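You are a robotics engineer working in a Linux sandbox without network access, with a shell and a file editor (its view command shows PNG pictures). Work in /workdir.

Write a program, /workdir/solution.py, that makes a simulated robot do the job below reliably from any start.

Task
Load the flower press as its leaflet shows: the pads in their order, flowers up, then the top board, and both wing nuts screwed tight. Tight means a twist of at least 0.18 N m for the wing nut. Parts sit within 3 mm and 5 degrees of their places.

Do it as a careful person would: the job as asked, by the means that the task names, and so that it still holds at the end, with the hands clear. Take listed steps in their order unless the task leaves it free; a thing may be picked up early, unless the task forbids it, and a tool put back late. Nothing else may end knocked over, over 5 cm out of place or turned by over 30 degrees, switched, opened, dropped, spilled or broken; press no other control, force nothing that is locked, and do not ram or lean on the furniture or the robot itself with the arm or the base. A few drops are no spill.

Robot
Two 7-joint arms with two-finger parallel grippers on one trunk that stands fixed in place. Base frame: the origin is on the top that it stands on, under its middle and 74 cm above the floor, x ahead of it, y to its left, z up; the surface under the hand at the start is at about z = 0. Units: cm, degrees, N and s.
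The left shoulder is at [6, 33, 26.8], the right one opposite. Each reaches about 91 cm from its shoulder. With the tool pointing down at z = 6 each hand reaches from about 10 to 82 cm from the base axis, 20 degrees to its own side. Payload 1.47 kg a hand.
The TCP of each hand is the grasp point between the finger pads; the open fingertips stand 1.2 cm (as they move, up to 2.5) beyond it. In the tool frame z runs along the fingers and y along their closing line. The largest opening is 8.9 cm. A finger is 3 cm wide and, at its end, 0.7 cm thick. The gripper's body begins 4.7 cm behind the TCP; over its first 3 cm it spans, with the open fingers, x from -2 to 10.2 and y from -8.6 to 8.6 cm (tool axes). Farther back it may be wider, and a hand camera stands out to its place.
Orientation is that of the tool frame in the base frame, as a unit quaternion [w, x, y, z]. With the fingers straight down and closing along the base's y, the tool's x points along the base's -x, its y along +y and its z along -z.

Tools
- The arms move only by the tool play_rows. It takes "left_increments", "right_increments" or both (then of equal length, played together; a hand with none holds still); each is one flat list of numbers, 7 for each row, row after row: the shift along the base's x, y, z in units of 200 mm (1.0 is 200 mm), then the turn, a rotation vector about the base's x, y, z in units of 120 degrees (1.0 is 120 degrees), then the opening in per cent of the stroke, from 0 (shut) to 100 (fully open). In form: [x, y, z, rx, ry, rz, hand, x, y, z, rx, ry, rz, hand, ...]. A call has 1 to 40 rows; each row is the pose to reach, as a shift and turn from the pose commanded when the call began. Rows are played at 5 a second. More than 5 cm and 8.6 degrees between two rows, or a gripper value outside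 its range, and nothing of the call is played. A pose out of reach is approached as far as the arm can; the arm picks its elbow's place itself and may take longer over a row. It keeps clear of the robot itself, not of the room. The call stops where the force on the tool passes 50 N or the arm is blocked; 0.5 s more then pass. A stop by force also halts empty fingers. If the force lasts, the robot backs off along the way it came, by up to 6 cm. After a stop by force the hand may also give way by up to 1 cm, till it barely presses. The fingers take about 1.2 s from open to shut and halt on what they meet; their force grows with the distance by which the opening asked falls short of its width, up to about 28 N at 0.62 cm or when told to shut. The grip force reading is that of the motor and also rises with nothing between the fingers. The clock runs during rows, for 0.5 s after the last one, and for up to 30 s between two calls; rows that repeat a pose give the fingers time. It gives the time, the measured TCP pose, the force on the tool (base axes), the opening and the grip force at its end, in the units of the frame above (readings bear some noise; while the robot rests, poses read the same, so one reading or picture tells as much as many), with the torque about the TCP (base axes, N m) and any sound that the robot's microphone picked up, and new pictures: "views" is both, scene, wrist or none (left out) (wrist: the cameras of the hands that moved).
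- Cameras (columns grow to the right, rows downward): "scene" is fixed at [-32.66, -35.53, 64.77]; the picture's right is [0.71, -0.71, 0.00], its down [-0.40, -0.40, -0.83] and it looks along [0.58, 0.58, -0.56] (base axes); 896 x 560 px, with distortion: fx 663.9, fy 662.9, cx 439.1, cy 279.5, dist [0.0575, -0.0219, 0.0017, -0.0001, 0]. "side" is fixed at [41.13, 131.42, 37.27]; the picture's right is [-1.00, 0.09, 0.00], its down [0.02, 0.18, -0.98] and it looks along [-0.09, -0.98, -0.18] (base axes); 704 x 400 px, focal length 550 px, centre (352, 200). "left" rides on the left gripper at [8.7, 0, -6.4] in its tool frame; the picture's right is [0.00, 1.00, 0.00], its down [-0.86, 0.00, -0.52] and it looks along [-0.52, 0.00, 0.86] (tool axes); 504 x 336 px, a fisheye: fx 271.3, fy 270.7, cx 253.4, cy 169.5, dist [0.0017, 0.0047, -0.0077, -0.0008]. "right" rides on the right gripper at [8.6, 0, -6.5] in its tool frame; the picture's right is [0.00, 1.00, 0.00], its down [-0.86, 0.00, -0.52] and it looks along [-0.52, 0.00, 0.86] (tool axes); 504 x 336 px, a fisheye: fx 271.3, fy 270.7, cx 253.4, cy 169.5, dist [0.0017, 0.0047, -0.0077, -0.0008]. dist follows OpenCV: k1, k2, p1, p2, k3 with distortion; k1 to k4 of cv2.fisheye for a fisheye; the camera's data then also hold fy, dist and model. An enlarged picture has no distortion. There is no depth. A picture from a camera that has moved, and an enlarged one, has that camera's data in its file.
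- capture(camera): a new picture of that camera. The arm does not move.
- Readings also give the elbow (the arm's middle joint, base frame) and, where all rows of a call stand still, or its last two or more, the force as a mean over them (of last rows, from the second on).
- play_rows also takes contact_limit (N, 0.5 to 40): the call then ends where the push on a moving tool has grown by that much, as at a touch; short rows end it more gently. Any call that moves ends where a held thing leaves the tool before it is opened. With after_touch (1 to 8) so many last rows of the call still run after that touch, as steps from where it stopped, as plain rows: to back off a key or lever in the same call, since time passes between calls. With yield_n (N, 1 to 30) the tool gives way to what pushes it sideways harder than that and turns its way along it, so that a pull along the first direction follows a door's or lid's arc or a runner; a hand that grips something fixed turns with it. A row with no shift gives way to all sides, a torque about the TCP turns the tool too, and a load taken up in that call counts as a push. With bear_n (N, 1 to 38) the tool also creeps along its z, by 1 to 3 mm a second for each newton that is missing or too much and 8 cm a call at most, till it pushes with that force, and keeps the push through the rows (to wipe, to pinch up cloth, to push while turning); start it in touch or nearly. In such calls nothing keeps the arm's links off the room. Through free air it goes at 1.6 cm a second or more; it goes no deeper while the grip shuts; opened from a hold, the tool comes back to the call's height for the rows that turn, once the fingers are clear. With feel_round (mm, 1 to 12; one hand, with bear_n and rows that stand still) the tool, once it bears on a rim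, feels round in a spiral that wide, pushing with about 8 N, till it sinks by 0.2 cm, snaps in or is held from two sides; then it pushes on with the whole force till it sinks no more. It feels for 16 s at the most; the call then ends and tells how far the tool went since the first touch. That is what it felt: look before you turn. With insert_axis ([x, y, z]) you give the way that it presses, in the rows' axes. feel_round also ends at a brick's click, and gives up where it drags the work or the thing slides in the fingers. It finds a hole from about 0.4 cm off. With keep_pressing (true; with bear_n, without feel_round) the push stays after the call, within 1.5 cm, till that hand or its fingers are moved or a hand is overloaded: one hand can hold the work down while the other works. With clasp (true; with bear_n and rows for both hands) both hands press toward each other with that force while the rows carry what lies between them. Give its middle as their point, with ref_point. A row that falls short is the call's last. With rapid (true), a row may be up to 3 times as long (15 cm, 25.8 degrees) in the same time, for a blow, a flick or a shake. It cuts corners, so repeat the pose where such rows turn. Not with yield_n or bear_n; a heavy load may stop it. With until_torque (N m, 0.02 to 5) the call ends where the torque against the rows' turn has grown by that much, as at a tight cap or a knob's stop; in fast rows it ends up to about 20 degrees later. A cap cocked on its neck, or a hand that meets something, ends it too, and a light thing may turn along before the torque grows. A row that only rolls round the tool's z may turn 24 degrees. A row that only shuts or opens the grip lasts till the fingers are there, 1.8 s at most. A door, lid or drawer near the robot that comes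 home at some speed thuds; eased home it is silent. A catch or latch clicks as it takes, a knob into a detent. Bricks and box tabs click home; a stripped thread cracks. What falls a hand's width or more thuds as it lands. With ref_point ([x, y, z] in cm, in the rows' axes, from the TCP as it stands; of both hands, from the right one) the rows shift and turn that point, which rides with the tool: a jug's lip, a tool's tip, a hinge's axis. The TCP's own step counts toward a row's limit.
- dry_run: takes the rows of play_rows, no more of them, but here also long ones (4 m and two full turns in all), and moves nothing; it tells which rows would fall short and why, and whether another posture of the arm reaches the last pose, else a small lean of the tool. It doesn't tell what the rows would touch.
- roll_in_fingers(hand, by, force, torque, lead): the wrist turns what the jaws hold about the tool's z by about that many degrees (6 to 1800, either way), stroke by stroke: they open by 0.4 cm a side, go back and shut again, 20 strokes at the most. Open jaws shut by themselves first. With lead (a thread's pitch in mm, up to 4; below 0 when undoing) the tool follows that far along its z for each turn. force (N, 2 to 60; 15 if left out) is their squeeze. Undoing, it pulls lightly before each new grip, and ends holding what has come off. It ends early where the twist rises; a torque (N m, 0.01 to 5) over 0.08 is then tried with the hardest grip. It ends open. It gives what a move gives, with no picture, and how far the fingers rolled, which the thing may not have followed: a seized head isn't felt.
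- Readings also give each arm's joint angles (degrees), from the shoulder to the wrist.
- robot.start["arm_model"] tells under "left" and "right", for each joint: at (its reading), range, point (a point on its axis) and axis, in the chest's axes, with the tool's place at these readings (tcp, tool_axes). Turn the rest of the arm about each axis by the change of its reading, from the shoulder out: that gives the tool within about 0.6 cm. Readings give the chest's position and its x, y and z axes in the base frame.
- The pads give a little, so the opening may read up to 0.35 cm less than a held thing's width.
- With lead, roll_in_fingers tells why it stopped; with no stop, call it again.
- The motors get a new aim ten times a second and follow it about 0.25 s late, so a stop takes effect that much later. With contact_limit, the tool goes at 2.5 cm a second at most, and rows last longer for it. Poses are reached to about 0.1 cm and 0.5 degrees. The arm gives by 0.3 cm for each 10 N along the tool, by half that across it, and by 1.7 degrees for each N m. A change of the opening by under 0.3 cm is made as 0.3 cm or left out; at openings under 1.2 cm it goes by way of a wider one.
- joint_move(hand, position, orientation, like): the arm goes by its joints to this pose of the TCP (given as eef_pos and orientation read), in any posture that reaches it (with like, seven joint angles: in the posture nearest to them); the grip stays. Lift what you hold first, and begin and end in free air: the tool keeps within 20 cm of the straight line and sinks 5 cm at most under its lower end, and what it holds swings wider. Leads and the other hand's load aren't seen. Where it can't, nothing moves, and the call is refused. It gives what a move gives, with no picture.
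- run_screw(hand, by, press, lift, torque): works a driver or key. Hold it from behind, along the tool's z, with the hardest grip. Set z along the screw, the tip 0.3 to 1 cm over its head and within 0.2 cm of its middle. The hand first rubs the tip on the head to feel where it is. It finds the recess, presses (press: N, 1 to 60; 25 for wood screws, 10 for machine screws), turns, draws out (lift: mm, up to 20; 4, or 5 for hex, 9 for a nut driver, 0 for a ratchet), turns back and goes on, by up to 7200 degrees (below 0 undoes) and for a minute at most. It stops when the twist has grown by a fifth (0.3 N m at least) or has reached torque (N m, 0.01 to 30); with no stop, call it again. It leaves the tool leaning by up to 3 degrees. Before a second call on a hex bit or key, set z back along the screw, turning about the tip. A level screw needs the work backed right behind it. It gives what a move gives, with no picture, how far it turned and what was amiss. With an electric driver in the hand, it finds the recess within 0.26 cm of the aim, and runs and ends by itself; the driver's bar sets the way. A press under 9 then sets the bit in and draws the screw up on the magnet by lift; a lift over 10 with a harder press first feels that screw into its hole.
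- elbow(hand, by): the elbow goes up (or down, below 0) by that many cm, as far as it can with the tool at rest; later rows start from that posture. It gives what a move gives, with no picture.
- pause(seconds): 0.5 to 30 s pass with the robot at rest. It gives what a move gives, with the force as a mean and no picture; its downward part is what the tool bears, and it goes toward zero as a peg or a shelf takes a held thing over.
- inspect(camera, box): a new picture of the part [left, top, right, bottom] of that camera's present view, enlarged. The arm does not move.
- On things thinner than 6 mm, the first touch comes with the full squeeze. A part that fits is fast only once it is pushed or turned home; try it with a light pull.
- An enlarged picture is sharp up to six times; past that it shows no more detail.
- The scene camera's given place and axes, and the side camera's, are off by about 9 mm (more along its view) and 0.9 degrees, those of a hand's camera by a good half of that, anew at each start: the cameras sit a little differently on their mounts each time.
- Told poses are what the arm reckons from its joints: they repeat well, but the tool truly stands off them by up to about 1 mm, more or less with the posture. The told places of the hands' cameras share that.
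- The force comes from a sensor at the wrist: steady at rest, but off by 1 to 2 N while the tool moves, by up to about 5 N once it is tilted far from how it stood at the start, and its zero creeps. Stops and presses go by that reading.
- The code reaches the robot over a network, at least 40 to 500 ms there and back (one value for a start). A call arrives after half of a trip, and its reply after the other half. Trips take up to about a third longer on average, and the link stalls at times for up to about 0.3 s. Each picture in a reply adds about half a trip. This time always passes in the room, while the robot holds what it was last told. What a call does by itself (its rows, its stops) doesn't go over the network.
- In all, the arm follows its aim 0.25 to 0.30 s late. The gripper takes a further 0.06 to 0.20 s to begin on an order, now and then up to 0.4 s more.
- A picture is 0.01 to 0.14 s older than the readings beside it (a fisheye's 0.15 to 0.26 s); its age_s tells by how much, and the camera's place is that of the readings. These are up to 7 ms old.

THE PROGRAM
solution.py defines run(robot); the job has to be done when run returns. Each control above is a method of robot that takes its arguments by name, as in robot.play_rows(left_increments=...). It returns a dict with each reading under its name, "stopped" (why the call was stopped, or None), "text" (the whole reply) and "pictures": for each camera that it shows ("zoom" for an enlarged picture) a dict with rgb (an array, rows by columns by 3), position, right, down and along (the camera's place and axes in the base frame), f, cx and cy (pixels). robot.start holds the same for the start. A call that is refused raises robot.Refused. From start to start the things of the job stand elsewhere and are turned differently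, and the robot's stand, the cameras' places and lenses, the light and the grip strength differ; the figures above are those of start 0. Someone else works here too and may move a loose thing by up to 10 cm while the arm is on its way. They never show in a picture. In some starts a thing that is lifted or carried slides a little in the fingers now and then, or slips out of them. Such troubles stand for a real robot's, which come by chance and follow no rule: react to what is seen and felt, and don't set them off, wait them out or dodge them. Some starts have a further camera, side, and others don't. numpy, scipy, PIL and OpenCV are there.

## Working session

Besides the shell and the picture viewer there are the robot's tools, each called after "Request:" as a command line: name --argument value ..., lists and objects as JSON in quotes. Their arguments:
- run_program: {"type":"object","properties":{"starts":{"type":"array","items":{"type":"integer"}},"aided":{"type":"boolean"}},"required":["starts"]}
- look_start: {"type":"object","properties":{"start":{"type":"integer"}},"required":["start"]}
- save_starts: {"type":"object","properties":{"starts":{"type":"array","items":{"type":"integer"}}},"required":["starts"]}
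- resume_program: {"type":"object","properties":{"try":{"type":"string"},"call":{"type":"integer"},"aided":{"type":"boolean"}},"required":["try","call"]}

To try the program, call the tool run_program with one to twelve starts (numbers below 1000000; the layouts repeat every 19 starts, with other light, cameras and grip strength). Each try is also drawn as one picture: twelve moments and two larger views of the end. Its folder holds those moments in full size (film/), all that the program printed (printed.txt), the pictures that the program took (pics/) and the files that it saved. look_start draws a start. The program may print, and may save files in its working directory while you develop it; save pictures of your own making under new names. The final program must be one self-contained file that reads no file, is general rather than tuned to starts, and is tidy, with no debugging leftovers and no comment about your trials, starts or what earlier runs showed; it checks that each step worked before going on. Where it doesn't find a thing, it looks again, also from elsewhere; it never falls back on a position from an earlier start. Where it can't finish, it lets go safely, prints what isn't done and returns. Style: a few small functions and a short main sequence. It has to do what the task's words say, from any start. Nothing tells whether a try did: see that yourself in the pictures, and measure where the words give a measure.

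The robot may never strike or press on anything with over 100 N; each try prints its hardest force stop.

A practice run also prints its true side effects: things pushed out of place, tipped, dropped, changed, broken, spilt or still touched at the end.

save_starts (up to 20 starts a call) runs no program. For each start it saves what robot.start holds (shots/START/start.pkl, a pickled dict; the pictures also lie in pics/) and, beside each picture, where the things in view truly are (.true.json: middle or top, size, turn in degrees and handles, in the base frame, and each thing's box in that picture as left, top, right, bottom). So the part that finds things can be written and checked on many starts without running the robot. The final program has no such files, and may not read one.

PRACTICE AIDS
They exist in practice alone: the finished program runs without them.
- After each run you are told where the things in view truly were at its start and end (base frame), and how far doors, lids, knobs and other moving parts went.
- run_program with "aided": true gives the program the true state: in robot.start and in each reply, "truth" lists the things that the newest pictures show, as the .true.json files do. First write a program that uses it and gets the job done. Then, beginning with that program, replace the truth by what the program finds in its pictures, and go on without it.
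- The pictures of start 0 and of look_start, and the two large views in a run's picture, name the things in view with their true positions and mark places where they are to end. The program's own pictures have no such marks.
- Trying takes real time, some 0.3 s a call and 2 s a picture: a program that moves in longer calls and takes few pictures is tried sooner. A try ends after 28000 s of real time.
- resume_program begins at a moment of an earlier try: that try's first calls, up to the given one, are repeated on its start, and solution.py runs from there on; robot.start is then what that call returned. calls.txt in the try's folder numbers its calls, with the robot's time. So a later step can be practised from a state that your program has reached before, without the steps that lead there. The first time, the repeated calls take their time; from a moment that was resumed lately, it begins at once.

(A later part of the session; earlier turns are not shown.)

```bash
cd /workdir/dev; cat p1_geo.py p4_arm.py
```

```text
"""Loads a flower press: four pads in the leaflet's order, the top board, then both wing nuts.

The left hand does the work. The right hand fetches what lies too near the left arm, and holds the
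press while a nut is tightened. Units are cm, degrees and N; poses are 4 x 4 matrices.
"""
from collections import namedtuple
from contextlib import suppress
from functools import partial
from itertools import product
from operator import itemgetter

import cv2
import numpy as np
from numpy.linalg import inv, norm
from scipy.ndimage import median_filter
from scipy.spatial.transform import Rotation

LENGTH, WIDTH, HOLE, BOLT_TIP, MAT_HEIGHT = 18.0, 5.6, 7.4, 8.0, 0.8
WHITE, WOOD = (222, 220, 214), (192, 156, 96)
Kind = namedtuple("Kind", "thickness body face petal")
KINDS = {
    "press base": Kind(1.6, WOOD, WOOD, WOOD),
    "buttercup pad": Kind(0.9, (213, 195, 48), WHITE, (216, 191, 35)),
    "cornflower pad": Kind(0.9, (77, 117, 192), WHITE, (72, 105, 200)),
    "dog rose pad": Kind(0.9, (211, 116, 162), WHITE, (219, 143, 172)),
    "plain pad": Kind(0.9, WHITE, WHITE, WHITE),
    "top board": Kind(1.2, WOOD, WOOD, (178, 42, 34)),
}
BASE, *ORDER = KINDS
LOOSE, LYING, FLAT, HELD = np.array([[2, 2, 1, 10, 10, 10], [2, 2, 0.5, 2, 2, 10],
                                     [2, 2, 0.003, 0.02, 0.02, 10], [2, 0.5, 1, 1.5, 10, 1.5]])


class Setback(Exception):
    """A step did not work out."""


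def need(condition, trouble):
    if not condition:
        raise Setback(trouble)


# ---------------------------------------------------------------- geometry

def pose(position=(0, 0, 0), axes=np.eye(3)):
    T = np.eye(4)
    T[:3, :3], T[:3, 3] = axes, position
    return T


def shift(x=0, y=0, z=0):
    return pose((x, y, z))


def turn(x=0, y=0, z=0):
    return pose(axes=Rotation.from_rotvec([x, y, z], degrees=True).as_matrix())


def facing(yaw, lean=0):
    """The tool pointing down, with its camera toward the yaw and raised by the lean."""
    return turn(z=yaw) @ turn(x=180) @ turn(y=lean)


def raised(T, z):
    return shift(z=max(0, z - T[2, 3])) @ T


def twist(T):
    return np.r_[T[:3, 3], Rotation.from_matrix(T[:3, :3]).as_rotvec(degrees=True)]


def carry(T, points):
    return np.asarray(points) @ T[:3, :3].T + T[:3, 3]


def apart(A, B):
    return norm(A[:3, 3] - B[:3, 3])


def offset(A, B):
    """The shift and the turn that lead from pose A to pose B, in the base's axes."""
    return np.r_[B[:3, 3] - A[:3, 3], twist(B @ inv(A))[3:]]


def heading(vector):
    return np.degrees(np.arctan2(vector[1], vector[0]))


def tilt(T):
    return np.degrees(np.arccos(np.clip(T[2, 2], -1, 1)))


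def wrap(angle):
    return (angle + 180) % 360 - 180


def grid(*axes):
    return np.stack(np.meshgrid(*axes, indexing="ij"), -1).astype(float)


def rectangle(length, width):
    return np.array([[1, 1], [-1, 1], [-1, -1], [1, -1]]) * [length / 2, width / 2]


def circle(radius, x=0, corners=24):
    angles = np.linspace(0, 2 * np.pi, corners, endpoint=False)
    return np.c_[x + radius * np.cos(angles), radius * np.sin(angles)]


class Shape:
    """Convex solids, with sample points on their edges and on the lines drawn on them."""

    def __init__(self, spacing):
        self.spacing, self.solids, self.edges = spacing, [], np.zeros((0, 5, 3))

    def edge(self, a, b, face, other, sharp=True, T=np.eye(4)):
        count = max(1, round(norm(b - a) / self.spacing))
        points = carry(T, a + np.outer((np.arange(count) + 0.5) / count, b - a))
        vectors = np.array([(b - a) / norm(b - a), face, other]) @ T[:3, :3].T
        self.edges = np.r_[self.edges, [[point, *vectors, [sharp] * 3] for point in points]]

    def marking(self, outline, z, up=1):
        corners = np.c_[outline, np.full(len(outline), z)]
        for a, b in zip(corners, np.roll(corners, -1, 0)):
            self.edge(a, b, (0, 0, up), (0, 0, up))
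        return self

    def prism(self, outline, low, high, T=np.eye(4), rims=True):
        up = np.array([0, 0, 1.0])
        corners = np.c_[outline, np.zeros(len(outline))]
        sides = np.cross(np.roll(corners, -1, 0) - corners, up)
        sides /= norm(sides, axis=1, keepdims=True)
        for a, b, side, last in zip(corners, np.roll(corners, -1, 0), sides, np.roll(sides, 1, 0)):
            self.edge(a + low * up, a + high * up, side, last, side @ last < 0.1, T)
            for z, face in ((low, -up), (high, up)) if rims else ():
                self.edge(a + z * up, b + z * up, side, face, True, T)
        normals = np.r_[sides, [up, -up]]
        self.solids.append(np.c_[normals, np.r_[-(sides * corners).sum(1), -high, low]] @ inv(T))
        return self

    def entry(self, eye, points):
        """At what share of the way from the eye to each point the shape begins, else 1; in the shape's frame."""
        first = np.ones(len(points))
        for planes in self.solids:
            rate = (points - eye) @ planes[:, :3].T
            at = -(planes[:, :3] @ eye + planes[:, 3] + 0.02) / np.where(rate == 0, 1e-9, rate)
            enter, leave = np.where(rate < 0, at, 0).max(1), np.where(rate >= 0, at, 1).min(1)
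            first = np.minimum(first, np.where(enter < leave, enter, 1))
        return first

    def outline(self, T, eye):
        """The points and directions of the edges that show from the eye, in the shape's frame."""
        eye = carry(inv(T), eye)
        points, directions, face, other, sharp = self.edges.transpose(1, 0, 2)
        slants = ((eye - points) * [face, other]).sum(2) / norm(eye - points, axis=1)
        shown = np.where(sharp[:, 0], slants.max(0) > 0.25, slants.prod(0) < 0)
        shown[shown] = self.entry(eye, points[shown]) == 1
        return points[shown], directions[shown]


def stack_height(layers):
    return sum(KINDS[name].thickness for name in layers)


def stack_shape(layers):
    """Slabs on top of each other. Origin in the middle of the underside, x toward the flowers' heads."""
    top = stack_height(layers)
    shape = Shape(0.6).prism(rectangle(LENGTH, WIDTH), 0, top)
    if KINDS[layers[-1]].body != KINDS[layers[-1]].face:
        shape.marking(rectangle(12.0, 5.0), top)
    for x in (-HOLE, HOLE):
        if layers[0] == BASE:
            shape.prism(circle(0.4, x), top, BOLT_TIP - 0.3, rims=False).marking(circle(0.3, x, 12), BOLT_TIP)
        else:
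            shape.marking(circle(0.5, x, 12), top)
    return shape


def nut_shape():
    """Origin in the middle of the underside, x along the wings."""
    shape = Shape(0.2).prism(circle(0.88), 0, 1.08).marking(circle(0.44), 1.08).marking(circle(0.44), 0, -1)
    wing = np.array([[0.73, 0.29], [1.36, 0.64], [1.9, 1.48], [1.75, 2.07], [1.51, 2.16], [1.12, 2.11], [0.68, 1.08]])
    for side in (0, 180):
        shape.prism(wing, -0.175, 0.175, turn(z=side) @ turn(x=90))
    return shape


def finger_reach(gap):
    """How far the fingertips stand beyond the TCP."""
    return np.sqrt(30.25 - (gap / 2 - 0.87) ** 2) - 2.99


def finger_shape(gap):
    shape = Shape(9)
    for side in (-1, 1):
        for thickness, end in ((1.0, finger_reach(gap) + 0.1), (2.6, finger_reach(gap) - 2.4)):
            shape.prism(rectangle(3.3, thickness) + [0, side * (gap + thickness - 0.1) / 2], -6, end, rims=False)
    return shape


class Part:
    """A shape at a pose; the spread says how far a fit may take it from there."""

    def __init__(self, name, shape, T, spread=LOOSE):
        self.name, self.shape, self.pose, self.spread = name, shape, T, spread

    @property
    def points(self):
        return carry(self.pose, self.shape.edges[:, 0])

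    @property
    def middle(self):
        return self.points.mean(0)

    def entry(self, eye, points):
        return self.shape.entry(carry(inv(self.pose), eye), carry(inv(self.pose), points))



# ---------------------------------------------------------------- the arms

OPEN, HIGH, TOUCH = 8.88, 14, 6
ROW_UNITS = np.array([20, 20, 20, 120, 120, 120, OPEN / 100])


class Arm:
    """One arm, its gripper and its camera. The aim is the pose last commanded, the tool the pose measured."""

    def __init__(self, robot, side, resting):
        self.robot, self.side, self.resting = robot, side, np.array(resting, float)
        self.model = {key: np.array(value) for key, value in robot.start["arm_model"][side].items()}
        self.foot = self.model["point"][0, :2]
        self.read(robot.start)
        self.aim, self.opening, self.mount = self.tool, OPEN, np.zeros(6)
        self.camera = View(robot.start["pictures"][side], self.tool, self.gap, self.mount)

    def read(self, reply):
        position, orientation, self.force, self.moment, self.gap, self.joints = (
            np.array(reply[f"{self.side}_{key}"])
            for key in ("eef_pos", "orientation", "wrist_force", "moment", "finger_gap", "joint angles"))
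        self.tool = pose(position, Rotation.from_quat(np.roll(orientation, -1)).as_matrix())
        self.stopped = reply["stopped"] or ""

    def call(self, name, **arguments):
        try:
            return getattr(self.robot, name)(**arguments)
        except self.robot.Refused as refusal:
            raise Setback(f"{name} was refused: {refusal}") from None

    def forward(self, joints):
        """The tool's pose at these joint angles, and how each joint moves it."""
        T, axes, points = pose(self.robot.start["chest position"]), [], []
        for axis, point, angle in zip(self.model["axis"], self.model["point"], joints - self.model["at"]):
            axes.append(T[:3, :3] @ axis)
            points.append(carry(T, point))
            T = T @ pose(point) @ turn(*axis * angle) @ pose(-point)
        T = T @ pose(self.model["tcp"], self.model["tool_axes"].T)
        return T, np.c_[np.radians(np.cross(axes, T[:3, 3] - points)), axes].T

    def posture(self, T):
        """Joint angles that reach the pose with the elbow up, or None."""
        sense, bearing = np.sign(self.model["axis"][0, 2]), heading(T[:2, 3] - self.foot)
        joints = np.array([sense * bearing, 0, 0, 125, 0, 55, sense * wrap(bearing - 90 - heading(T[:, 1]))])
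        weights = np.array([1, 1, 1, 0.2, 0.2, 0.2])
        for _ in range(30):
            now, rates = self.forward(joints)
            error, rates = offset(now, T) * weights, rates * weights[:, None] * [1, 1, 0, 1, 1, 1, 1]
            if norm(error) < 0.05:
                joints[6] = wrap(joints[6])
                low, high = self.model["range"].T
                return joints if ((joints > low + 9) & (joints < high - 9)).all() else None
            step = np.linalg.solve(rates.T @ rates + 2e-4 * np.eye(7), rates.T @ error)
            joints = joints + step * min(1, 25 / abs(step).max())
        return None

    def travel(self, T, joints=None):
        """Goes through free air by the joints; in pieces where the tool would swing wide or sag, or finds no way."""
        joints = self.posture(T) if joints is None else joints
        need(joints is not None, "a pose is out of reach")
        swung, straight = self.forward((self.joints + joints) / 2)[0], (self.tool[:3, 3] + T[:3, 3]) / 2
        halfway, stray = pose(straight, swung[:3, :3]), swung[:3, 3] - straight
        divisible = apart(self.tool, T) > 12 and self.posture(halfway) is not None
        if (divisible and (norm(stray) > 4 or stray[2] < -0.7)) or not self.swing(T, joints):
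            need(divisible, f"the {self.side} arm finds no way")
            self.travel(halfway)
            self.travel(T, joints)

    def swing(self, T, joints):
        """One move by the joints; tells whether the robot took it on."""
        orientation = np.roll(Rotation.from_matrix(T[:3, :3]).as_quat(), 1)
        if norm(offset(self.aim, T)) > 0.01:
            try:
                self.read(self.call("joint_move", hand=self.side, position=T[:3, 3].tolist(),
                                    orientation=orientation.tolist(), like=joints.tolist()))
            except Setback:
                return False
            self.aim = self.tool if self.stopped else T
            need(not self.stopped and apart(self.tool, T) < 1, f"the {self.side} arm fell short: {self.stopped}")
        return True

    def glide(self, way, count, **limits):
        """Shifts and turns the tool evenly over so many rows, or till one of the limits stops it."""
        count = int(np.clip(np.ceil(count), 1, 40))
        rows = np.c_[np.outer(np.arange(1, count + 1) / count, way), np.full(count, self.opening)] / ROW_UNITS
        self.read(self.call("play_rows", **{f"{self.side}_increments": rows.ravel().tolist()}, **limits))
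        if "row's line" in self.stopped:
            way = way * (offset(self.aim, self.tool) @ way) / (way @ way)
        elif self.stopped:
            way = offset(self.aim, self.tool)
        self.aim = pose(self.aim[:3, 3] + way[:3], turn(*way[3:])[:3, :3] @ self.aim[:3, :3])
        need(not self.stopped or "asked" in self.stopped, self.stopped)

    def move(self, T):
        way = offset(self.aim, T)
        self.glide(way, max(norm(way[:3]) / 2.5, norm(way[3:]) / 6))

    def feel(self, T, step=0.5):
        """Moves slowly toward the pose and stops at a touch; tells whether it got there freely."""
        way, force = offset(self.aim, T), self.force
        self.glide(way, max(norm(way[:3]) / step, norm(way[3:]) / 6), contact_limit=TOUCH)
        return apart(self.tool, T) < 0.4 and norm(self.force - force) < TOUCH / 2

    def rise(self, z=HIGH):
        if self.aim[2, 3] < z - 0.1:
            self.move(raised(self.aim, z))

    def grip(self, opening):
        self.opening = min(opening, OPEN)
        self.glide(np.zeros(6), 1)

    def close_on(self, width):
        self.grip(width - 1 if width > 3 else 0)
        return self.holds(width)

    def holds(self, width):
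        return abs(self.gap - width) < min(0.4, 0.6 * width)

    def rest(self):
        self.rise()
        self.travel(self.forward(self.resting)[0], self.resting)

    def look(self, point=None):
        """A picture of the hand's camera; given a point, an enlarged one of what is around it."""
        self.read(self.call("pause", seconds=0.5))
        if point is None:
            picture = self.call("capture", camera=self.side)["pictures"][self.side]
        else:
            self.camera.tool = self.tool
            centre, half = self.camera.project(point), 3.4 * self.camera.lens["f"] / norm(point - self.camera.eye)
            box = np.clip([centre - half, centre + half], 0, self.camera.image.shape[1::-1])
            picture = self.call("inspect", camera=self.side, box=box.astype(int).ravel().tolist())["pictures"]["zoom"]
        return View(picture, self.tool, self.gap, self.mount)


# ---------------------------------------------------------------- ways to take hold

Grasp = namedtuple("Grasp", "pose width opening")
BOSS, WING, WING_TIPS, CLEAR_OF_WINGS = 1.8, 0.36, 3.9, 4.8


def grasp_at(point, yaw, lean, width, depth, slack=1.4):
    """Fingers that close across the yaw and reach this deep past a point of the part."""
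    return Grasp(pose(point) @ facing(yaw, lean) @ shift(z=depth - finger_reach(width)), width, max(width, BOSS) + slack)


def hand_points(grasp):
    """Points of the hand that could meet something as it comes down and closes."""
    across, side = np.linspace(-1.5, 1.5, 5), np.array([-0.5, 0.5])
    tips = [grid(across, side * (gap + thickness), [finger_reach(gap)])
            for gap, thickness in product((grasp.width, grasp.opening), (0.3, 1.4))]
    knuckles = grid(across, side * (grasp.opening + 4.4), [finger_reach(grasp.opening) - 2.4])
    body = grid([-2, -1, 0, 1, 2], np.linspace(-8.6, 8.6, 19), [-4.7])
    camera = grid(np.linspace(2.2, 10.2, 9), [-2.4, -1.2, 0, 1.2, 2.4], [-4.7])
    wrist = [np.c_[circle(5.3), np.full(24, z)] for z in (-13, -21, -29)]
    return np.concatenate([points.reshape(-1, 3) for points in (*tips, knuckles, body, camera, *wrist)])


SLAB_GRASPS = [grasp_at((x, 0, 0.6), yaw, lean, WIDTH, depth - abs(lean) / 50, slack)
               for slack, places in ((1.4, (0, 2, -2, 4, -4)), (0.6, (0, 2, -2, 4, -4)), (1.4, (6.5, -6.5)))
               for lean, depth, x, yaw in product((0, 20, -20), (0.48, 0.2), places, (0, 180))]
BOLT_GRASPS = [grasp_at((x, 0, 5.5), yaw, lean, 0.8, 2.5, slack=2.5)
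               for lean in (0, 15, -15, 30, -30) for x in (-HOLE, HOLE) for yaw in (90, -90)]
PRESS_GRASPS = [grasp_at((x, 0, 5.3), yaw, 0, WIDTH + 0.15, 2.1, slack=2.2) for x in (0, 2, -2) for yaw in (0, 180)]
NUT_GRASPS = [grasp_at((0, 0, z), yaw, lean, width, depth) for lean in (0, 15, -15, 30, -30)
              for z, width, depth in ((0.6, BOSS, 0.4 - abs(lean) / 70), (1.7, WING, 0.25 - abs(lean) / 50)) for yaw in (0, 180)]
TURNING_GRASPS = [grasp_at((0, 0, z), yaw + way, lean, width, depth)
                  for z, yaw, width in ((0.6, 0, BOSS), (1.55, 90, WING_TIPS)) for depth in (0.5, 0.3, 0.1)
                  for lean in range(-180, 180, 10) for way in (0, 180)]
```

```bash
cd /workdir/dev; cat p5_job.py
```

```text
# ---------------------------------------------------------------- the bench

TOUR = np.array([[26, 44, 0, 25], [24, 18, 0, 25], [24, -12, 0, 25], [28, 0, -90, 20], [27, 20, -160, 15]])
WORKPLACE = np.array([30, 4])


class Bench:
    """Keeps track of what lies where, and moves it about."""

    def __init__(self, robot):
        self.left = Arm(robot, "left", [60, 0, -110, 80, 0, 100, 0])
        self.right = Arm(robot, "right", [0, -5, 0, 80, 0, 95, 0])
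        self.right.model["range"][1, 0] = -24  # keeps this elbow from swinging back toward the wall
        self.right_shoulder = np.r_[self.right.foot + [0, 8], robot.start["chest position"][2]]
        self.layers, self.press, self.slabs, self.nuts = [BASE], None, {}, []
        self.ground, self.known, self.calibrated = None, False, False
        self.held, self.missed = None, []
        self.random, self.surveys = np.random.default_rng(0), 0

    def parts(self, without=None):
        return [part for part in (self.press, *self.slabs.values(), *self.nuts) if part not in (None, without)]

    def bolt(self, end, z=BOLT_TIP):
        return self.press.pose @ shift(end * HOLE, 0, z)

    def far_edge(self):
        return FLOOR[self.ground > 0, 0].max()

    def column_distances(self, points):
        return norm(points[..., None, :2] - [self.left.foot, self.right.foot, (0, 0)], axis=-1)

    def press_stands_level(self):
        return self.press.spread is FLAT and np.ptp(lookup(self.ground, self.press.points)) == 0

    def obstacles(self, without=None):
        return widen(np.maximum(self.ground, height_chart(self.parts(without))), 0.2)

    def allows(self, arm, T, grasp, heights):
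        """Whether the hand fits at this pose, clear of the parts, the leaflet and the robot's columns."""
        points = carry(T, hand_points(grasp))
        floor = np.maximum(lookup(heights, points) - 0.05, 1.4 * (points[:, 0] - self.far_edge() - 0.5))
        clear = (self.column_distances(points) > [8, 8, 6.5]).all() and norm(points - self.right_shoulder, axis=1).min() > 10
        return ((points[:, 2] > floor).all() and clear and T[2, 2] < -0.4 and abs(T[2, 1]) < 0.55
                and arm.posture(T) is not None and arm.posture(raised(T, HIGH)) is not None)

    # ---- looking

    def look_at(self, point, zoom=False):
        """A view of the point from above, or from as near above it as the left hand gets."""
        arm, heights = self.left, self.obstacles()
        arm.rise()
        for lean, swing in product((0, 30, 55), (0, 45, -45, 90, -90, 135, -135, 180)):
            T = pose(point) @ facing(heading(arm.aim[:, 0]) + swing, lean) @ shift(2 + lean / 12, 0, -12 - lean / 7)
            if self.allows(arm, T, SLAB_GRASPS[0], heights + 4):
                arm.travel(T)
                return arm.look(point if zoom else None)
        raise Setback("there is no place to look from")

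    def survey(self):
        """Looks the whole bench over, from other places each time."""
        self.right.rest()
        self.left.rise()
        views = []
        for x, y, yaw, lean in TOUR + self.random.uniform(-1, 1, TOUR.shape) * [2, 4, 30, 5] * min(self.surveys, 1):
            if self.left.posture(shift(x, y, 26) @ facing(yaw, lean)) is not None:
                self.left.travel(shift(x, y, 26) @ facing(yaw, lean))
                views.append(self.left.look())
        self.surveys += 1
        if not self.calibrated:
            self.left.mount[:] = 0
            self.calibrated = calibrate(views, self.left.mount, find_ground(views)) > 0.6
            need(self.calibrated, "the views do not agree")
        self.ground = find_ground(views)
        self.slabs = find_slabs(views, {1.6, stack_height(self.layers)})
        self.find_press(views)
        self.find_nuts(views)
        self.known = True

    def appraise_press(self, views, layers, T):
        """How well the views show a press with these layers near this pose: (share, part)."""
        kind, loose = KINDS[layers[-1]], [slab for slab in self.slabs.values() if slab.name not in layers]
        if kind.petal == kind.face and self.press and T[:, 0] @ self.press.pose[:, 0] < 0:
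            T = T @ turn(z=180)
        press = Part("press", stack_shape(layers), T)
        share = settle(press, views, self.ground, loose)
        _, name, top = identify(views, press.pose @ shift(z=stack_height(layers)), loose)
        aligned = kind.petal == kind.face or top[:, 0] @ press.pose[:, 0] > 0
        return share * (name == layers[-1] and aligned and -0.25 < press.points[:, 2].min() < 2), press

    def find_press(self, views):
        """Finds the press, with the next slab on it or without."""
        for layers in (list(KINDS)[:len(self.layers) + 1], self.layers):
            starts = [self.press.pose] if self.press else []
            if layers[-1] in self.slabs:
                starts.append(self.slabs[layers[-1]].pose @ shift(z=-stack_height(layers[:-1])))
            for share, press in (self.appraise_press(views, layers, T) for T in starts if T[2, 3] > -0.4):
                if share > 0.5:
                    self.layers, self.press = layers, press
                    self.slabs = {name: slab for name, slab in self.slabs.items() if name not in layers}
                    return
        raise Setback("the press is not to be seen as it should be")

    def check_press(self):
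        self.find_press([self.look_at(self.press.pose[:3, 3] + [0, 0, 5])])

    def find_nuts(self, views):
        self.nuts = []
        beyond = FLOOR[..., 0] > self.far_edge() + 2
        levels = np.where(beyond | (widen(height_chart(self.parts()), 0.6) > 0), np.nan, 0.6)
        spots = list(find_nut_spots(views, self.parts(), levels)[:6])
        if self.layers == list(KINDS):
            top = height_chart([self.press])
            spots[:0] = [self.bolt(end)[:3, 3] for end in (-1, 1)]
            spots += list(find_nut_spots(views, self.parts(), np.where(top > 0, top, np.nan))[:2])
        for spot in spots:
            if len(self.nuts) < 2 and all(norm(spot - nut.middle) > 2 for nut in self.nuts):
                with suppress(Setback):
                    nut = find_nut(self.look_at(spot, zoom=True), spot, self.ground, self.parts())
                    self.nuts += [nut] if nut and all(norm(nut.middle - other.middle) > 1 for other in self.nuts) else []

    def look_again(self, part):
        """Measures the part anew from where the left hand is; it has to lie as it did."""
        before = part.points
        if part.shape is NUT:
            view = self.left.look(part.middle)
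            share = locate(part, view, turned_about(part.pose), 0.8, self.parts(part))
            rest_on(part, view, lookup(self.ground, part.points))
        else:
            share = settle(part, [self.left.look()], self.ground, self.parts(part))
        need(share > 0.45 and abs(part.points - before).max() < 1.2, f"the {part.name} is not where it was")

    # ---- moving

    def places(self, part, yaws=range(0, 360, 30)):
        """Level poses for the part, those with room about them and near the workplace first."""
        free = (height_chart(self.parts(part)) == 0) & (self.column_distances(FLOOR) > [22, 14, 14]).all(-1)
        room = cv2.distanceTransform(np.uint8(free), cv2.DIST_L2, 5) * CELL
        sizes = part.shape.edges[:, 0, :2].max(0) + (1 if part is self.press else 2.4)
        patch = grid(*(np.linspace(-size, size, 9) for size in sizes), [0])
        options = []
        for x, y, yaw in product(range(24, 36, 2), range(-24, 16), yaws):
            points = carry(shift(x, y) @ turn(z=yaw), patch)
            under, clearance = lookup(self.ground, points), lookup(room, points).min()
            if np.ptp(under) == 0 and clearance > 1:
                effort = norm(WORKPLACE - [x, y]) / 8 + abs(wrap(yaw - heading(part.pose[:, 0]))) / 300
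                merit = min(clearance, 6) - effort - abs(np.sin(np.radians(yaw))) + self.random.uniform(0, 0.3)
                options.append((merit, shift(x, y, under.max()) @ turn(z=yaw)))
        return [T for _, T in ranked(options)]

    def plan(self, part, grasps, goals, arms):
        """The first arm, grasp and goal that suit both where the part lies and the goal, or None."""
        heights = self.obstacles(part)
        for arm in arms:
            usable = [grasp for grasp in grasps if self.allows(arm, part.pose @ grasp.pose, grasp, heights)
                      and all(norm(offset(part.pose @ grasp.pose, T)) > 1.5 for T in self.missed)]
            for goal, grasp in product(goals, usable):
                if self.allows(arm, shift(z=0.6) @ goal @ grasp.pose, grasp, heights):
                    return arm, grasp, goal
        return None

    def approach(self, arm, part, grasp):
        """Brings the hand to just short of the grasp, with a last look on the way."""
        (self.right if arm is self.left else self.left).rest()
        arm.rise()
        arm.grip(grasp.opening)
        arm.travel(raised(part.pose @ grasp.pose @ shift(z=-3), max(HIGH, part.points[:, 2].max() + 6)))
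        if arm is self.left:
            self.look_again(part)
        need(arm.feel(part.pose @ grasp.pose @ shift(z=-3)), f"the hand met something over the {part.name}")

    def pick(self, arm, part, grasp):
        """Takes the part and lifts it over everything else."""
        self.missed.append(part.pose @ grasp.pose)
        self.approach(arm, part, grasp)
        T = part.pose @ grasp.pose
        need(arm.feel(T), f"the hand met something over the {part.name}")
        need(arm.close_on(grasp.width), f"the fingers missed the {part.name}")
        self.missed.pop()
        self.held = arm, T
        below = [other for other in self.parts(part) if not (part is self.press and self.bolt_under(other))]
        lift = max([MAT_HEIGHT, *(other.points[:, 2].max() for other in below)]) + 1.3 - part.points[:, 2].min()
        arm.move(shift(z=max(lift, 1.5)) @ T)
        need(arm.holds(grasp.width), f"the {part.name} slipped from the fingers")

    def put(self, arm, T):
        """Sets down what the arm holds, with the tool at about this pose."""
        arm.travel(raised(shift(z=1.5) @ T, arm.aim[2, 3]))
        arm.feel(shift(z=-1) @ T)
        self.release(arm)

    def release(self, arm, by=1.8):
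        self.held = None
        arm.grip(arm.gap + by)
        arm.rise(np.clip(arm.aim[2, 3] + 3, HIGH, HIGH + 4))

    def relocate(self, part, grasps, goals):
        """Carries the part to the first goal that a hand can take it to; failing that, frees it for the next go."""
        plan, self.known = self.plan(part, grasps, goals, (self.left, self.right)), False
        if plan is None:
            self.missed.clear()
            return self.drag(part)
        arm, grasp, goal = plan
        self.pick(arm, part, grasp)
        if arm.aim[0, 3] < WORKPLACE[0] - 4:
            arm.move(shift(WORKPLACE[0] - arm.aim[0, 3]) @ arm.aim)
        self.put(arm, goal @ grasp.pose)
        part.pose = goal

    def drag(self, part):
        """Draws a part that the fingers do not fit around toward the open, by a light press on its top."""
        bounds = (FLOOR[..., 0] > self.far_edge() + 1) | (FLOOR[..., 1] > FLOOR[self.ground > 0, 1].max())
        heights = np.where(bounds | (self.column_distances(FLOOR) < 8).any(-1), HIGH, self.obstacles(part))
        crowd, options = widen(heights, 2), []
        for x, y in np.r_[circle(4), circle(8)]:
            path = part.points + np.linspace(0.2, 1, 9)[:, None, None] * [x, y, 0]
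            blocked, crowded = (lookup(chart, path) > path[..., 2] + 0.3 for chart in (heights, crowd))
            remote = norm(part.middle[:2] + [x, y] - WORKPLACE)
            options.append((-10 * blocked.mean() - crowded[-1].mean() - remote / 100, shift(x, y) @ part.pose))
        touches = [Grasp(inv(part.pose) @ pose(part.middle) @ facing(yaw, lean) @ shift(z=-finger_reach(0) - 0.5), 0, 0)
                   for lean, yaw in product((0, 25), range(0, 360, 45))]
        plan = self.plan(part, touches, [goal for _, goal in ranked(options)[:6]], (self.left, self.right))
        need(plan, f"no hand gets at the {part.name}")
        arm, touch, goal = plan
        self.approach(arm, part, touch)
        need(not arm.feel(shift(z=-1) @ part.pose @ touch.pose), f"the fingers missed the {part.name}")
        arm.glide(offset(part.pose, goal), apart(part.pose, goal) / 0.4, bear_n=3, insert_axis=[0, 0, -1])
        arm.aim = arm.tool
        self.release(arm)

    def set_aside(self, part, grasps):
        """Puts a part that is awkward to take in the open, as upright as the hand can turn it."""
        axis = np.cross(part.pose[:3, 2], [0, 0, 1]) + [1e-9, 0, 0]
        places = self.places(part)[:24]
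        goals = []
        for left_over, place in product((0, 12, 24, 33, 90, 180), places):
            T = turn(*axis / norm(axis) * max(0, tilt(part.pose) - left_over)) @ pose(axes=part.pose[:3, :3])
            T = turn(z=-heading(part.pose[:, 0])) @ T
            goals.append(place @ shift(z=-carry(T, part.shape.edges[:, 0])[:, 2].min()) @ T)
        self.relocate(part, sorted(grasps, key=lambda grasp: (part.pose @ grasp.pose)[2, 2].round(1)), goals)

    def bolt_under(self, nut):
        """The end of the press (-1 or 1) whose bolt the nut sits on, else 0."""
        x, y, z = (inv(self.press.pose) @ nut.pose)[:3, 3]
        return int(np.sign(x)) if norm([abs(x) - HOLE, y]) < 0.8 and 5.5 < z < 8.4 and tilt(nut.pose) < 20 else 0

    def let_go(self):
        """Puts back what is still held, opens both hands and lifts them."""
        self.known = False
        if self.held and self.held[0].gap > WING / 2:
            arm, home = self.held
            try:
                self.put(arm, home)
            except Setback:
                with suppress(Setback):
                    arm.feel(shift(z=home[2, 3] - arm.aim[2, 3]) @ arm.aim)
        for arm in (self.left, self.right):
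            with suppress(Setback):
                self.release(arm, by=3)


# ---------------------------------------------------------------- the steps; each tells whether it is done

TIGHT, SEATED, NUT_DROP, TRIES = 0.3, 0.08, 0.75, 12
NUT_PROBES = [shift(0.14 * x, 0.14 * y) for x, y in
              ((0, 0), (1, 0), (-1, 0), (0, 1), (0, -1), (2, 0), (-2, 0), (1, 1), (-1, -1), (1, -1), (-1, 1))]
SLAB_PROBES = [shift(0.15 * x, 0.15 * y) @ turn(z=yaw) for x, y, yaw in
               ((0, 0, 0), (0, 1, 0), (0, -1, 0), (0, 0, 1), (0, 0, -1), (1, 0, 0), (-1, 0, 0))]


def set_out_base(bench):
    """Brings the base to a level place where the left hand can work over it."""
    press = bench.press
    in_reach = press.pose[0, 3] > 22 and norm(press.points[:, :2] - bench.left.foot, axis=1).min() > 22
    if in_reach and bench.press_stands_level():
        press.pose = press.pose @ turn(z=180 * (press.pose[0, 0] < 0))
        return True
    bench.relocate(press, BOLT_GRASPS, bench.places(press)[:80])
    return False


def lower_onto(arm, seats, drop, step):
    """Lowers the tool to each pose in turn, till what it holds sinks in instead of catching on a bolt's tip."""
    for T in seats:
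        arm.move(shift(z=drop + 0.5) @ T)
        arm.feel(shift(z=-0.4) @ T, step)
        if arm.tool[2, 3] < T[2, 3] + min(drop / 2, 0.6):
            return True
    return False


def thread_slab(bench, slab, grip):
    """Measures the held slab beside the press and lowers it over the bolts; tells whether it went down."""
    arm, press = bench.left, bench.press
    arm.rise((press.pose @ shift(z=BOLT_TIP + 1.3) @ grip)[2, 3])
    sides = [press.pose @ shift(0, y, BOLT_TIP + 1.3) @ grip for y in (-8.5, 8.5)]
    arm.travel(min(sides, key=lambda T: apart(T, arm.tool) + 100 * (arm.posture(T) is None)))
    view = arm.look()
    slab.pose, slab.spread = arm.tool @ inv(grip), HELD
    need(arm.holds(WIDTH) and refit(slab, [view]) > 0.5, f"the {slab.name} is not in the fingers as it was")
    need(refit(press, [view], [slab]) > 0.45, "the press is not where it was")
    grip[:] = inv(slab.pose) @ arm.tool
    slab.pose = press.pose @ shift(z=stack_height(bench.layers))
    arm.move(press.pose @ shift(z=BOLT_TIP + 1.3) @ grip)
    return lower_onto(arm, [slab.pose @ probe @ grip for probe in SLAB_PROBES], BOLT_TIP - stack_height(bench.layers), 0.4)


def load(bench, name):
    if name not in bench.layers:
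        need(name in bench.slabs, f"the {name} is not in sight")
        slab, seat = bench.slabs[name], bench.press.pose @ shift(z=stack_height(bench.layers))
        plan = bench.plan(slab, SLAB_GRASPS, [seat], [bench.left])
        if plan is None:
            bench.set_aside(slab, SLAB_GRASPS)
            return False
        arm, grasp, _ = plan
        bench.pick(arm, slab, grasp)
        grip = grasp.pose.copy()
        need(any(thread_slab(bench, slab, grip) for _ in range(2)), f"the {name} does not go over the bolts")
        bench.release(arm)
        del bench.slabs[name]
        bench.check_press()
        need(name in bench.layers, f"the {name} does not lie on the press")
    return True


def thread_nut(bench, nut, grasp, seat):
    """Measures the held nut over its bolt and lowers it, probing about where it catches on the tip."""
    arm, bolt = bench.left, Part("bolt", BOLT, shift(z=NUT_DROP) @ seat, FLAT)
    arm.travel(shift(z=2) @ bolt.pose @ grasp.pose)
    view = arm.look(bolt.pose[:3, 3] + [0, 0, 1])
    nut.pose = arm.tool @ inv(grasp.pose)
    level = nut.points[:, 2].min()
    need(locate(nut, view, turned_about(nut.pose), 0.8) > 0.5, "the wing nut is not in the fingers as it was")
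    need(locate(bolt, view, [bolt.pose], 1, [nut]) > 0.5, "the bolt is not where it was")
    rest_on(nut, view, [level], 0.25)
    grip, nut.pose = inv(nut.pose) @ arm.tool, shift(*bolt.pose[:2, 3] - seat[:2, 3]) @ seat
    return lower_onto(arm, [nut.pose @ probe @ grip for probe in NUT_PROBES], NUT_DROP, 0.2)


def grip_nut(bench, end, height):
    """Closes the left hand on the nut of this bolt, with the fingertips this far above the top board."""
    arm, tip = bench.left, bench.bolt(end)[:3, 3]
    arm.rise()
    arm.grip(CLEAR_OF_WINGS)
    arm.travel(pose(tip + [0, 0, 9]) @ facing(90))
    nut = find_nut(arm.look(tip), tip, bench.ground, [bench.press])
    need(nut and bench.bolt_under(nut) == end, "no wing nut sits on the bolt")
    level = bench.bolt(end, stack_height(KINDS))[2, 3] + height + finger_reach(BOSS)
    T = shift(*nut.pose[:2, 3], level) @ facing((heading(nut.pose[:, 0]) + 90) % 180 - 90)
    arm.travel(shift(z=4) @ T)
    need(arm.feel(T), "the hand met something over the wing nut")
    need(arm.close_on(BOSS), "the fingers missed the wing nut")
    return T[:3, 3]


def stroke(arm, station, torque, pace, sink):
    """Turns the gripped nut on, by half a turn at most; tells whether the twist reached the torque."""
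    swing = heading(arm.aim[:, 0]) + 90
    if swing < 10:
        arm.grip(CLEAR_OF_WINGS)
        arm.glide(np.r_[station - arm.aim[:3, 3], 0, 0, 180], 8)
        arm.grip(0)
        swing = heading(arm.aim[:, 0]) + 90
    need(arm.holds(BOSS), "the fingers lost the wing nut")
    arm.glide(np.array([0, 0, -sink * swing / 180, 0, 0, -swing]), swing / pace,
              until_torque=max(0.03, float(torque - arm.moment[2])))
    return bool(arm.stopped)


def start_nut(bench, end):
    """Puts a wing nut on this bolt and turns it till a light pull shows that the thread holds."""
    arm = bench.left
    if end not in map(bench.bolt_under, bench.nuts):
        loose = [nut for nut in bench.nuts if not bench.bolt_under(nut)]
        need(loose, "a wing nut is not in sight")
        nut = min(loose, key=lambda nut: tilt(nut.pose))
        seats = [pose(bench.bolt(end, BOLT_TIP - NUT_DROP)[:3, 3]) @ turn(z=yaw) for yaw in (90, -90)]
        plan = bench.plan(nut, NUT_GRASPS[:2], seats, [arm])
        if plan is None:
            bench.set_aside(nut, NUT_GRASPS + TURNING_GRASPS)
            return False
        _, grasp, seat = plan
        bench.pick(arm, nut, grasp)
        need(thread_nut(bench, nut, grasp, seat), "the wing nut does not go over the bolt")
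        bench.release(arm)
    station = grip_nut(bench, end, 0.7)
    any(stroke(arm, station, SEATED, 22.5, 0.15) for _ in range(8))
    arm.move(shift(z=0.6) @ arm.aim)
    pull = -arm.force[2]
    arm.move(shift(z=-0.5) @ arm.aim)
    bench.release(arm, by=3)
    pull += arm.force[2]
    bench.check_press()
    return pull > 0.6


def fence_at(T, end):
    """Where the right hand straddles this end of a press in the pose T."""
    return T @ shift(end * HOLE, 0, stack_height(KINDS)) @ facing(90 - 90 * end, -15)


def workable(bench, T, end):
    """Whether, with the press in the pose T, the left hand gets at this end and the right hand at the other."""
    hands = (bench.left, T @ shift(end * HOLE, 0, 9.2) @ facing(-heading(T[:, 0]))), (bench.right, fence_at(T, -end))
    return abs(T[1, 0]) < 0.35 and all(bench.allows(*hand, NUT_GRASPS[0], bench.ground) for hand in hands)


def tighten(bench, end):
    """Turns this nut tight while the right hand keeps the press from turning along."""
    left, right, press = bench.left, bench.right, bench.press
    if not (bench.press_stands_level() and workable(bench, press.pose, end)):
        places = [T for T in bench.places(press, (0, 180))
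                  if all(workable(bench, T @ turn(z=slack), either) for slack, either in product((-8, 8), (-1, 1)))]
        bench.relocate(press, PRESS_GRASPS, places[:20])
        return False
    station, fence = grip_nut(bench, end, 0.3), fence_at(press.pose, -end)
    right.grip(8)
    right.travel(shift(z=8) @ fence)
    need(right.feel(fence), "the right hand met something over the press")
    right.grip(WIDTH + 0.5)
    resists = partial(stroke, left, station, TIGHT, 4.5, 0.06)
    tight = any(resists() and resists() for _ in range(20))
    bench.release(left, by=3)
    bench.release(right)
    right.rest()
    bench.check_press()
    return tight


def attempt(bench, step):
    """Repeats a step till it is done, and looks the bench over after each setback."""
    for _ in range(TRIES):
        try:
            if not bench.known:
                bench.survey()
            if step(bench):
                return True
        except Setback as trouble:
            print("Setback:", trouble)
            bench.let_go()
    return False


def run(robot):
    bench = Bench(robot)
    steps = [("set out the base", set_out_base),
             *((f"load the {name}", partial(load, name=name)) for name in ORDER),
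             ("start the first wing nut", partial(start_nut, end=-1)),
             ("start the second wing nut", partial(start_nut, end=1)),
             ("tighten the first wing nut", partial(tighten, end=-1)),
             ("tighten the second wing nut", partial(tighten, end=1))]
    while steps and attempt(bench, steps[0][1]):
        steps.pop(0)
    bench.let_go()
    print("Not done: " + ", ".join(label for label, _ in steps) if steps else "The press is loaded and tight.")
```

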